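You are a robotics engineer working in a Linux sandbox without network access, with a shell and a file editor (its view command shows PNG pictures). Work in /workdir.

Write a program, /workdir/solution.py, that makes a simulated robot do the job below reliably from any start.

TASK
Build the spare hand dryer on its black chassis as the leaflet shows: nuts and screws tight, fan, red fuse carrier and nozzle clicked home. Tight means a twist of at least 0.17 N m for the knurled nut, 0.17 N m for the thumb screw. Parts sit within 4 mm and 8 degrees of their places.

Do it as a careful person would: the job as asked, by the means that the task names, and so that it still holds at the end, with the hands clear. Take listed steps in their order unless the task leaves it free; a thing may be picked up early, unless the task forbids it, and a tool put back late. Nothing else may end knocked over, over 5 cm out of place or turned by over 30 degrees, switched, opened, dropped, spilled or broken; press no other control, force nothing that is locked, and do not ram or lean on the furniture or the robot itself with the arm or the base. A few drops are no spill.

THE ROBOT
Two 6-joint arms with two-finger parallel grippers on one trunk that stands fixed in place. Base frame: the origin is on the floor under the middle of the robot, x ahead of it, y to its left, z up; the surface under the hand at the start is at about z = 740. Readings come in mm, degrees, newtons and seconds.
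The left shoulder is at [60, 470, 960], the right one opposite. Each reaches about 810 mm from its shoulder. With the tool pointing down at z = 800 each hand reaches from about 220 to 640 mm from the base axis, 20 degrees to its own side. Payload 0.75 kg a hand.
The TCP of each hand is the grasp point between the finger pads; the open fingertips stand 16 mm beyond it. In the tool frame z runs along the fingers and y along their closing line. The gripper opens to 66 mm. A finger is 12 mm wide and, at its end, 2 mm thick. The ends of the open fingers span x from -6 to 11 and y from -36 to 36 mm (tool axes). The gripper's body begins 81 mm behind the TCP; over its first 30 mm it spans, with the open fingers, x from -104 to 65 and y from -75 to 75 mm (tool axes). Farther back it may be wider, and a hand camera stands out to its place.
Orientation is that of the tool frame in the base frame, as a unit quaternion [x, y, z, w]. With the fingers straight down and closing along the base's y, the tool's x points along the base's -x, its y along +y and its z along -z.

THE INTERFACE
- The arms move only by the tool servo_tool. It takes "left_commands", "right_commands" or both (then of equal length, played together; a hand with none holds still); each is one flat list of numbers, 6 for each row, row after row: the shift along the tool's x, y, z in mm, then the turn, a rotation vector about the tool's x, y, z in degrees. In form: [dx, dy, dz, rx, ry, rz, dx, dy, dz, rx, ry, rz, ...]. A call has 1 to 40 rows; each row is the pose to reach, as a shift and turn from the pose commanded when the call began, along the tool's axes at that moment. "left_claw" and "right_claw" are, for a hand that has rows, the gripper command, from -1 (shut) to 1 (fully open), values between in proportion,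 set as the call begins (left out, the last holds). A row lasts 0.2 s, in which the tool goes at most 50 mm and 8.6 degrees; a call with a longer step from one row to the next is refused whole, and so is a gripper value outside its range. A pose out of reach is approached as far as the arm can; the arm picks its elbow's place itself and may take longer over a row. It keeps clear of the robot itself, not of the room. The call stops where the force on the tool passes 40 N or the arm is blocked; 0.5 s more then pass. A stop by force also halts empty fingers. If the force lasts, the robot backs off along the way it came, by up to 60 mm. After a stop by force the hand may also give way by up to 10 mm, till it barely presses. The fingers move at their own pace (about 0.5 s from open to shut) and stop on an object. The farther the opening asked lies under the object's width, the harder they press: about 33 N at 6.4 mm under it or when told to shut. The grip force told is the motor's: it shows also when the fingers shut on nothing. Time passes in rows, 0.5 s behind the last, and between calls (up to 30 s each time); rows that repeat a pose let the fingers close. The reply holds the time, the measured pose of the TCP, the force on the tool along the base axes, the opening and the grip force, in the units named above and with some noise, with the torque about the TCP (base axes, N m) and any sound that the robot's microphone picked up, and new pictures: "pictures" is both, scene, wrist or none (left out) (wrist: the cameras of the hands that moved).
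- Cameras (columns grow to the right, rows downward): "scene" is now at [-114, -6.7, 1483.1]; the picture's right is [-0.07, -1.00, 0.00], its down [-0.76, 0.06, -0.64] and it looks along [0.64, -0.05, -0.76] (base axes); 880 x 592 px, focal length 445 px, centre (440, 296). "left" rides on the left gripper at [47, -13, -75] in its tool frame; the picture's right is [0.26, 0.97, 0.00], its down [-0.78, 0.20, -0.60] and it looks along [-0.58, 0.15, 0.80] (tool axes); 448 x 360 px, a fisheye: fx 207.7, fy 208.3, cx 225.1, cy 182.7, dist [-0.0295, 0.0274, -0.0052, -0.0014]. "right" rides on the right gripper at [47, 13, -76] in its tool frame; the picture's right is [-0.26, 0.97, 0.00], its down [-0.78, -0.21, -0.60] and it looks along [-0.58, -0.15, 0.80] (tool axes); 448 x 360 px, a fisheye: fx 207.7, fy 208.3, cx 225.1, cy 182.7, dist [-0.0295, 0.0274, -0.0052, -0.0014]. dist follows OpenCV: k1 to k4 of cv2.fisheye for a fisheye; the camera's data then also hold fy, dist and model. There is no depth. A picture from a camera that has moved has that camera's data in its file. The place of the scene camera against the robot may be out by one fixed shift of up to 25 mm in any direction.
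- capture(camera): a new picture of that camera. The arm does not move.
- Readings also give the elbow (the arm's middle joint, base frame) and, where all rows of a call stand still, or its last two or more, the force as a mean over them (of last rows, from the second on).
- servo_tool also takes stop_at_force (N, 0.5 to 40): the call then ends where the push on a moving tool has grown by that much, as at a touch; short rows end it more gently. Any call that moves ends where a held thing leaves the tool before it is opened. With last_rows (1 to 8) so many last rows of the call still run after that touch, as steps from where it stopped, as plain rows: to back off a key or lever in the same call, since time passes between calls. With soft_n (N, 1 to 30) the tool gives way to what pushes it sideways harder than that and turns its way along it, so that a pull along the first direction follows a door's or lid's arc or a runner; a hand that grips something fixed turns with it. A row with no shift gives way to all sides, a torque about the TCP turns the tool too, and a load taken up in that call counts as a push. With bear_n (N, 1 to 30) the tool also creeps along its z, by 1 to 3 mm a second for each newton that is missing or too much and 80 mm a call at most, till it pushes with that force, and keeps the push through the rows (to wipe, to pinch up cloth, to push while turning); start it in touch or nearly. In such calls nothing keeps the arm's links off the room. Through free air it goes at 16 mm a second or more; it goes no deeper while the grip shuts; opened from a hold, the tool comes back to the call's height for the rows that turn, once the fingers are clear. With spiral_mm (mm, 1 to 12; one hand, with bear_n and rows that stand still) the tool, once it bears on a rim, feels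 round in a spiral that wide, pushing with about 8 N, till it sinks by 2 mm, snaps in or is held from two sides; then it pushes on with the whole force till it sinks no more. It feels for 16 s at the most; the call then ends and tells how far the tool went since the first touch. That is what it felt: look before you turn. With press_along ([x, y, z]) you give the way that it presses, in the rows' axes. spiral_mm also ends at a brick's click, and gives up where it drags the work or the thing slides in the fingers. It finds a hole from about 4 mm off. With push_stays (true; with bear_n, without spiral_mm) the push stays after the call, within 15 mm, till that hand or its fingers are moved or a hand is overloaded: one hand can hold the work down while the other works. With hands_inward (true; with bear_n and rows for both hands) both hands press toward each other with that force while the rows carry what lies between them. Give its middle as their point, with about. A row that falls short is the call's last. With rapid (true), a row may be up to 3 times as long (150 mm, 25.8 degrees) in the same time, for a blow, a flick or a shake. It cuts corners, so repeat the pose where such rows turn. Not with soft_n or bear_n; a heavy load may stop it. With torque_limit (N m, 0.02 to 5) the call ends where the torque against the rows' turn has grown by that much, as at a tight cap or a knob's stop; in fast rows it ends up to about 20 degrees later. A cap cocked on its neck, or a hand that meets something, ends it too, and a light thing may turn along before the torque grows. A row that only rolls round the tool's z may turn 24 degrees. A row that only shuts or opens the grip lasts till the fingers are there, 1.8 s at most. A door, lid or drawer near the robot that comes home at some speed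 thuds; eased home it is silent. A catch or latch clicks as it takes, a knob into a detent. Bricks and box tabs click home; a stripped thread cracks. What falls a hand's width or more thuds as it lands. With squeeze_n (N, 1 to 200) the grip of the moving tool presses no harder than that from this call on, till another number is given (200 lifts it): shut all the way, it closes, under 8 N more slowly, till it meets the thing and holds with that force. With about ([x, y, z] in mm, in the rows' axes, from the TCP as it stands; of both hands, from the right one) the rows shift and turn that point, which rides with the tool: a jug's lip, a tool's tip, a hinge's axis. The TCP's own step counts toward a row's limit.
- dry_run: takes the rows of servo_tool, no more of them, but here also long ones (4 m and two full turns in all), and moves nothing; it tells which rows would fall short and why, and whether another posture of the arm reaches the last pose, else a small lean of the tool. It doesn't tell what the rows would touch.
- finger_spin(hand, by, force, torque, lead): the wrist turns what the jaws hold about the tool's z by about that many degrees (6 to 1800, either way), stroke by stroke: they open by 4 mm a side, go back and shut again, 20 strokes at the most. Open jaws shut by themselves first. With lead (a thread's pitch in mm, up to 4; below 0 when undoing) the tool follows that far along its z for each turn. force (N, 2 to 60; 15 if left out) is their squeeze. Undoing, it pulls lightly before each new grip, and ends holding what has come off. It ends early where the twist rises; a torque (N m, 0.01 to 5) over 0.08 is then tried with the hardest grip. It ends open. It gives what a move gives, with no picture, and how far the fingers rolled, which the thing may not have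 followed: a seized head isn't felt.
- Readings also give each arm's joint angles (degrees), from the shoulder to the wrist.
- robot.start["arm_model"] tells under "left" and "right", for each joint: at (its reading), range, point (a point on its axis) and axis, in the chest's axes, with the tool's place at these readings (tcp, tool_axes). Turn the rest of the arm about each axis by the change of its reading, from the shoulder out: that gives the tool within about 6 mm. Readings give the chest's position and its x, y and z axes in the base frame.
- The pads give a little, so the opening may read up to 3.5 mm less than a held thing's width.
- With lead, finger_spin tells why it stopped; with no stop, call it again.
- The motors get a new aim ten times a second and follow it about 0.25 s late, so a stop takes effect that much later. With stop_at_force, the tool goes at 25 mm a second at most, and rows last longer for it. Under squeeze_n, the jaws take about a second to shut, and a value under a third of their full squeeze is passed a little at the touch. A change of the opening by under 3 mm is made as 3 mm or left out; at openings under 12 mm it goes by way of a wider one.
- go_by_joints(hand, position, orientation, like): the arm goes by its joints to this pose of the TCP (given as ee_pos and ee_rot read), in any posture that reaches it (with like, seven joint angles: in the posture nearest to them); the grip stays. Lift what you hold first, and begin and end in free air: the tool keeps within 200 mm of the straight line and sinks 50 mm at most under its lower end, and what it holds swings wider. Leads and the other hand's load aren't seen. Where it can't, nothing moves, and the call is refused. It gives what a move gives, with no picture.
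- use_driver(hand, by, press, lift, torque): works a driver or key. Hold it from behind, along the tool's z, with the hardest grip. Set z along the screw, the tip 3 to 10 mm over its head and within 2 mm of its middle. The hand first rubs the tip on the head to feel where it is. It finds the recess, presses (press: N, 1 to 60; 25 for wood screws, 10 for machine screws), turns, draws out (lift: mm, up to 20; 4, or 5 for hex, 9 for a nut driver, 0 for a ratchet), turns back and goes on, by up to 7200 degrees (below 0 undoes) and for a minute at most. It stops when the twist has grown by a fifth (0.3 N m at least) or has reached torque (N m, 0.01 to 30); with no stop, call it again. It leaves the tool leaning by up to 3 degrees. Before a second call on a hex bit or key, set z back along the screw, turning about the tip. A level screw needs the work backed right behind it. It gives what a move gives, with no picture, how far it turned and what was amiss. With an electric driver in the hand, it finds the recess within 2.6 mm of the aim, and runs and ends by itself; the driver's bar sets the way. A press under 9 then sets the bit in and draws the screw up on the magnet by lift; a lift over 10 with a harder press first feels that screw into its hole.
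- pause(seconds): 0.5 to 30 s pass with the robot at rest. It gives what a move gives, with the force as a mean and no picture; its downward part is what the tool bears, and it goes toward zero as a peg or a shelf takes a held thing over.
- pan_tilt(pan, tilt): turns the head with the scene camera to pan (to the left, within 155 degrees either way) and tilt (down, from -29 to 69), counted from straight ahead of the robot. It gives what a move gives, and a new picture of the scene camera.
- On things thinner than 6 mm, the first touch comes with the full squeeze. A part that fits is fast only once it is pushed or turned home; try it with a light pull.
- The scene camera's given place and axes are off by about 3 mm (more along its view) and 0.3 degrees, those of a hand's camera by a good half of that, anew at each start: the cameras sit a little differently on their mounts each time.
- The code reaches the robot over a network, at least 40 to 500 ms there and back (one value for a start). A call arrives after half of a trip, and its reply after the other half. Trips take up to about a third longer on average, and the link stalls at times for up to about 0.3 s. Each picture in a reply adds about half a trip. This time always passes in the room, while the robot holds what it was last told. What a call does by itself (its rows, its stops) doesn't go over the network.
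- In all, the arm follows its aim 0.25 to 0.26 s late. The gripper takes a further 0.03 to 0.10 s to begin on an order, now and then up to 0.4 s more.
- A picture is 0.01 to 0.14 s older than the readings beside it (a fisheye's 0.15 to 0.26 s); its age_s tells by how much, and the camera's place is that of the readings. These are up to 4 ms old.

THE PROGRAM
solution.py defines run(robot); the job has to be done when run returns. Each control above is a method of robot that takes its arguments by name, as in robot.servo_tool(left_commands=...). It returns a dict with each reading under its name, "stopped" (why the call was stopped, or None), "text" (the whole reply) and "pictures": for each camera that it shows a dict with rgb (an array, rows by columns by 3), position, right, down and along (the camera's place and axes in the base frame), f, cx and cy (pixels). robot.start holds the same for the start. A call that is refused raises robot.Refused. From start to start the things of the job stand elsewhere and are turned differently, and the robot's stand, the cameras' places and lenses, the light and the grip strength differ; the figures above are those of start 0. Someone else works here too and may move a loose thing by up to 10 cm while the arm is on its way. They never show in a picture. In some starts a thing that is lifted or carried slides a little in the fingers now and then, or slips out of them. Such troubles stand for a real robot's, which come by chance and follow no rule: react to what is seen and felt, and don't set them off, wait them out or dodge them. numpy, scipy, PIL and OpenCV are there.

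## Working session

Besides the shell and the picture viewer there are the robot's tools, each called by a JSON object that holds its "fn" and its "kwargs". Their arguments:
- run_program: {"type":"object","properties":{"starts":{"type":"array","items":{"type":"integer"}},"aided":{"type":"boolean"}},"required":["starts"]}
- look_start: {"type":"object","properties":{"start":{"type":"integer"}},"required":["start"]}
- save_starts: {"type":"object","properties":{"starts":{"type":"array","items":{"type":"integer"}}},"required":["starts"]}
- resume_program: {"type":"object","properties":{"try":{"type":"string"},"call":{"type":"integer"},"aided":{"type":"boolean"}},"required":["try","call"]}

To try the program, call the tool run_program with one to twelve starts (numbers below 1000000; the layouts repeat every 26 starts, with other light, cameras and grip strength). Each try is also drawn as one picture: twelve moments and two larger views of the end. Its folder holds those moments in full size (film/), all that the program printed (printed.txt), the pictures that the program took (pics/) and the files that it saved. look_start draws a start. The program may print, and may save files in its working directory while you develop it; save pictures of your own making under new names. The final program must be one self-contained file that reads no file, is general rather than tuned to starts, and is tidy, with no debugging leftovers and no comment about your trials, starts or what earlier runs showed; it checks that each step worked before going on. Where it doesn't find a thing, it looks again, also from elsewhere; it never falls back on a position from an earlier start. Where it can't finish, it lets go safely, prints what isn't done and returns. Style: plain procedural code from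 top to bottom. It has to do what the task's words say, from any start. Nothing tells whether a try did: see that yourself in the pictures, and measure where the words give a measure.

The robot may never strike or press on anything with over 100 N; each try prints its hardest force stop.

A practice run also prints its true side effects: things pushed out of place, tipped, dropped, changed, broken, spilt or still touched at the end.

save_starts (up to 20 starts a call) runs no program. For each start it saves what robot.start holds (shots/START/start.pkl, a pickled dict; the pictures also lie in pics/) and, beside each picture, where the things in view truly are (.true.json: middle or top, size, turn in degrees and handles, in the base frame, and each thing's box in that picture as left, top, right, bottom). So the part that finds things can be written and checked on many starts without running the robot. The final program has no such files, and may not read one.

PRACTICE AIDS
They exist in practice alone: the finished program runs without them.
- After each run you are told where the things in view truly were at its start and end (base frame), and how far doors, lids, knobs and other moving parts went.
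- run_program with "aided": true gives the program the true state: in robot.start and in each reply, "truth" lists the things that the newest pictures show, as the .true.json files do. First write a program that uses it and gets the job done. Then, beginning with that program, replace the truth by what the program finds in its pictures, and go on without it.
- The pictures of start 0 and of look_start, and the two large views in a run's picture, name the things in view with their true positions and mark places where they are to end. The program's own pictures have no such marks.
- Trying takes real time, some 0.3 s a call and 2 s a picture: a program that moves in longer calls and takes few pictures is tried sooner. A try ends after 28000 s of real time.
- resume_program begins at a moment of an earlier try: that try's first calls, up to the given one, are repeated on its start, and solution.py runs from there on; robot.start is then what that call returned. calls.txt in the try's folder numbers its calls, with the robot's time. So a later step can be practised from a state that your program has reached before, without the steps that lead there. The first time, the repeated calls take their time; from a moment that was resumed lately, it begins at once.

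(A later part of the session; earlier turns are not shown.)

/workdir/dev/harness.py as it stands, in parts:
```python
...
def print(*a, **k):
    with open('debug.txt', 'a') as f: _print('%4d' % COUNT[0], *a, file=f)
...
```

View /workdir/pics/s1.png

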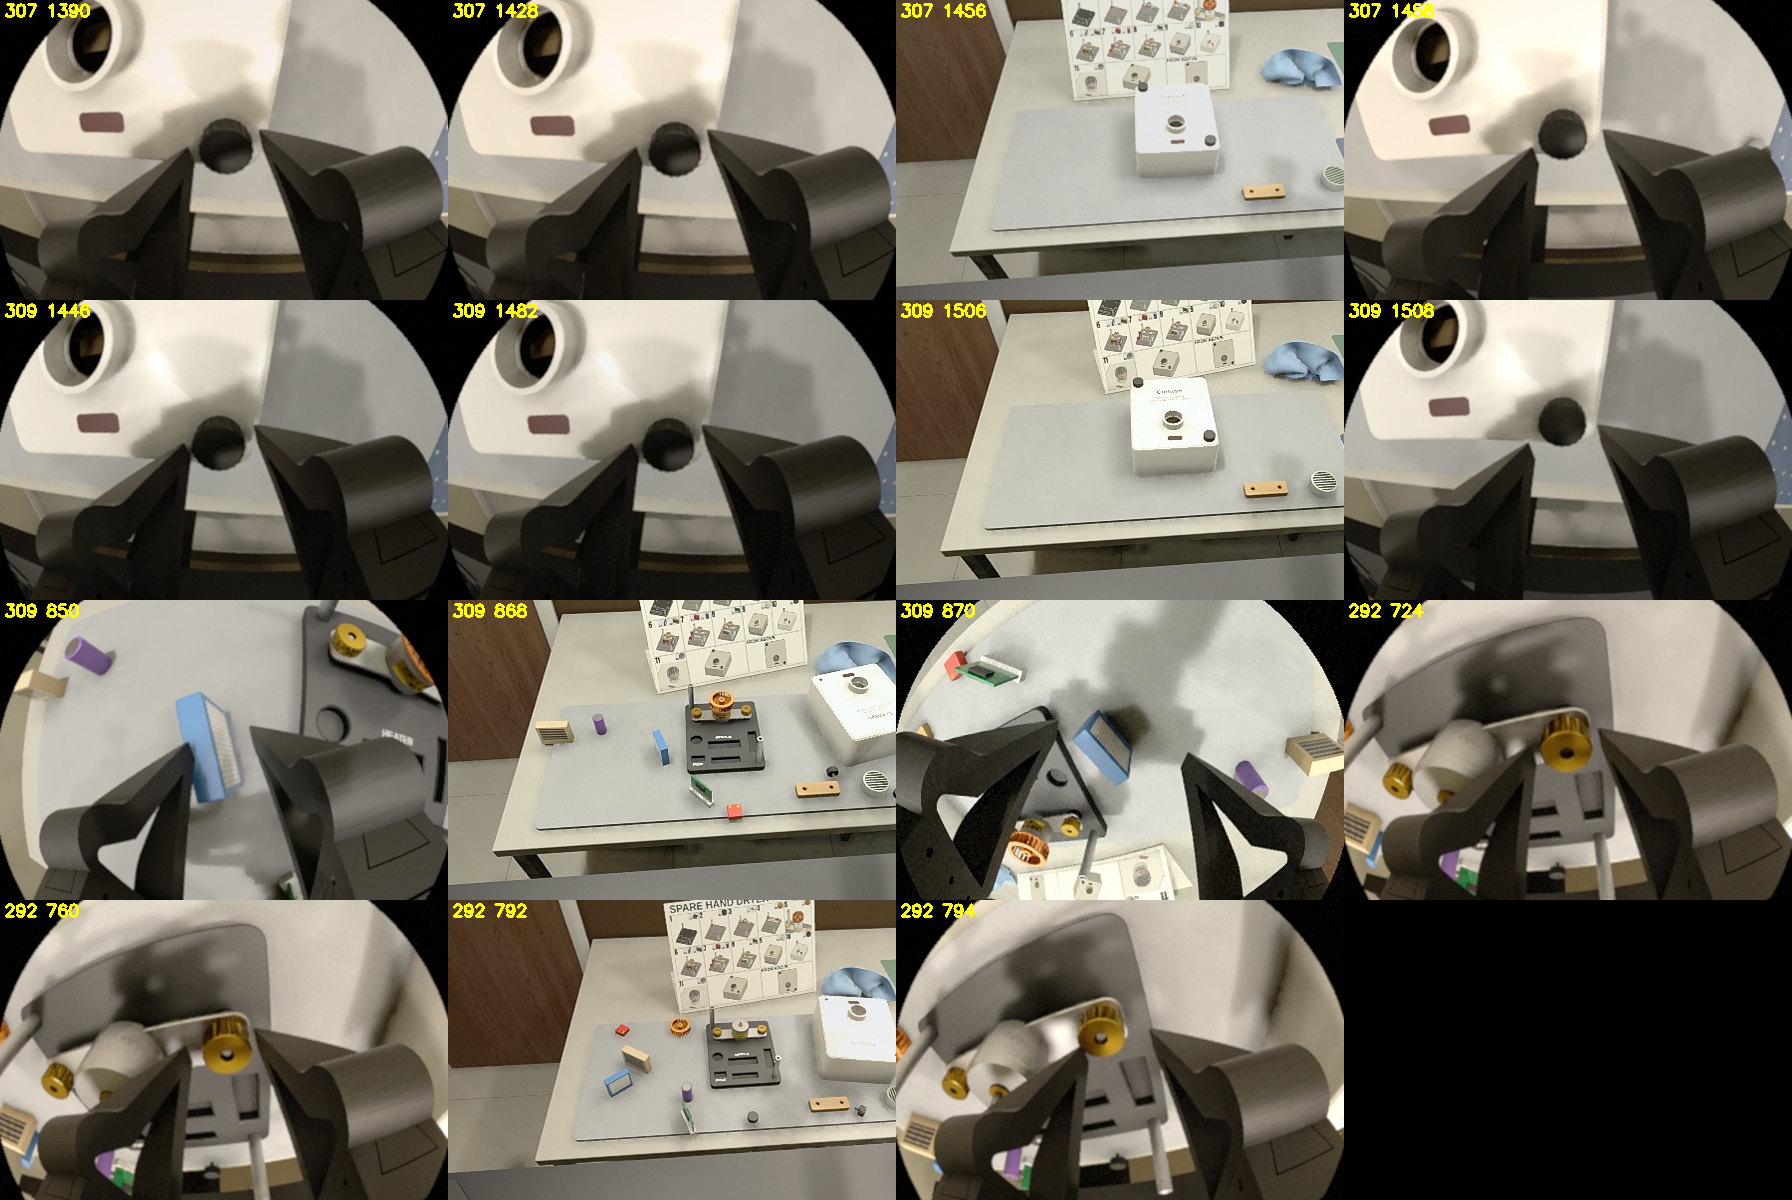

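View /workdir/pics/s2.png

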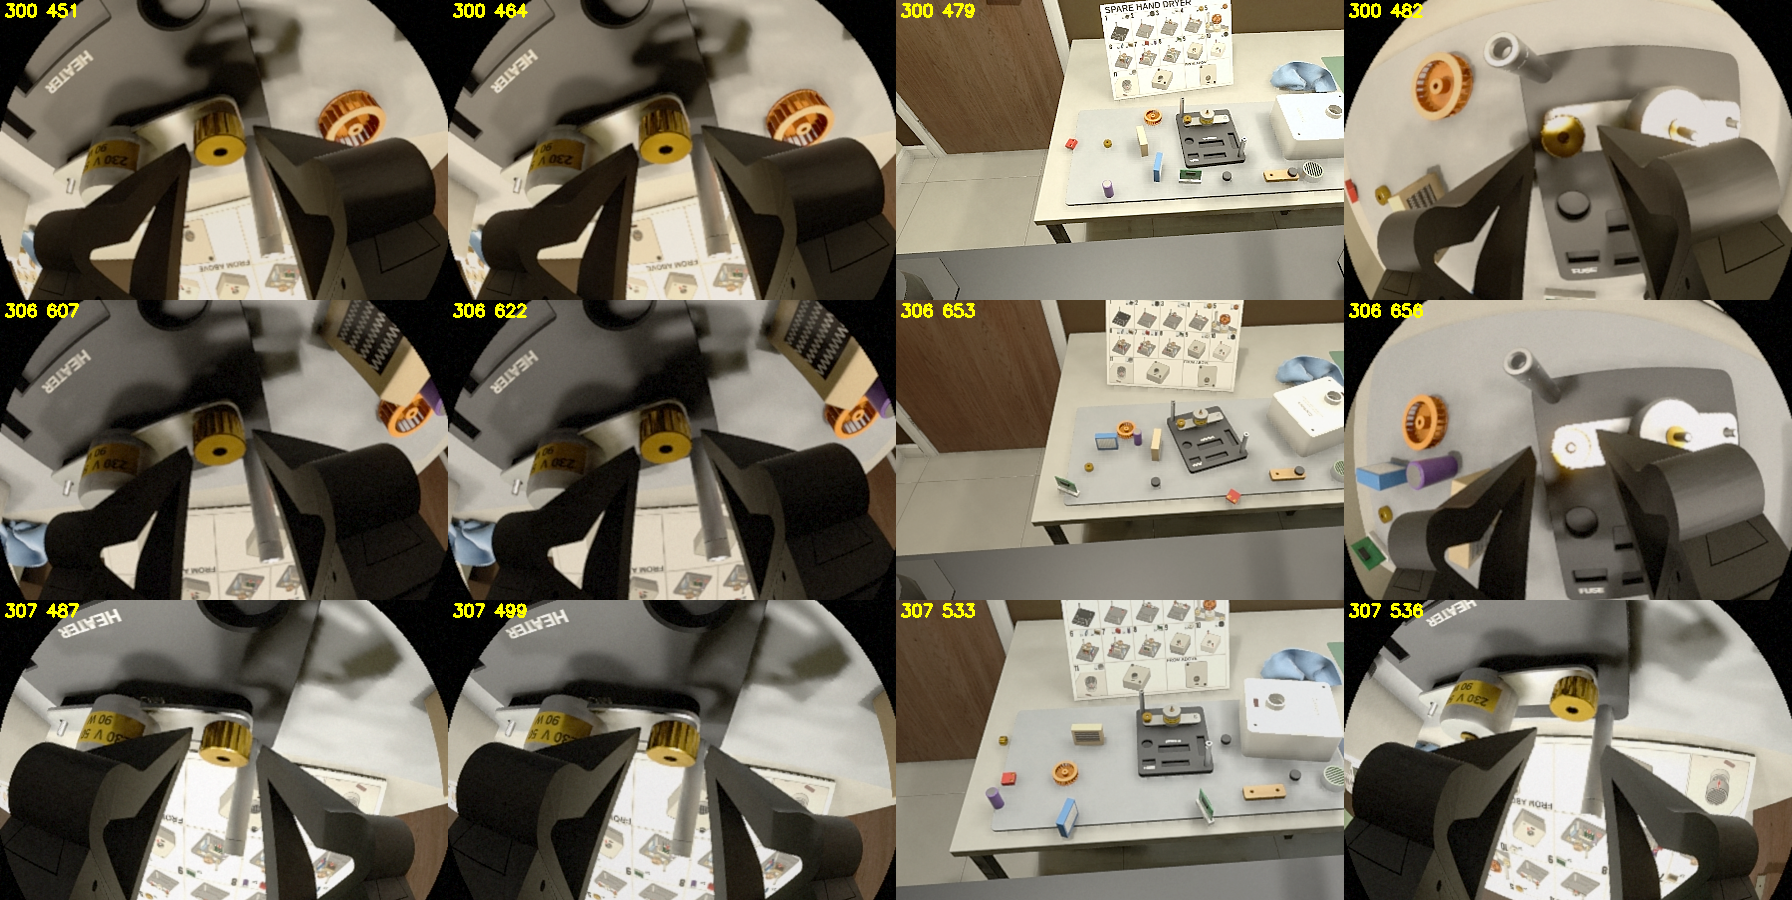

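```bash
cd /workdir; for d in runs/050_*; do cmp solution.py $d/solution.py || echo differs; done; grep -nE "[^_a-z]open\(|pickle|truth|import " solution.py; grep -c "print(" solution.py
```

```text
6:import cv2
7:import numpy as np
8:from scipy.spatial import ConvexHull
9:from scipy.spatial.transform import Rotation
4
```

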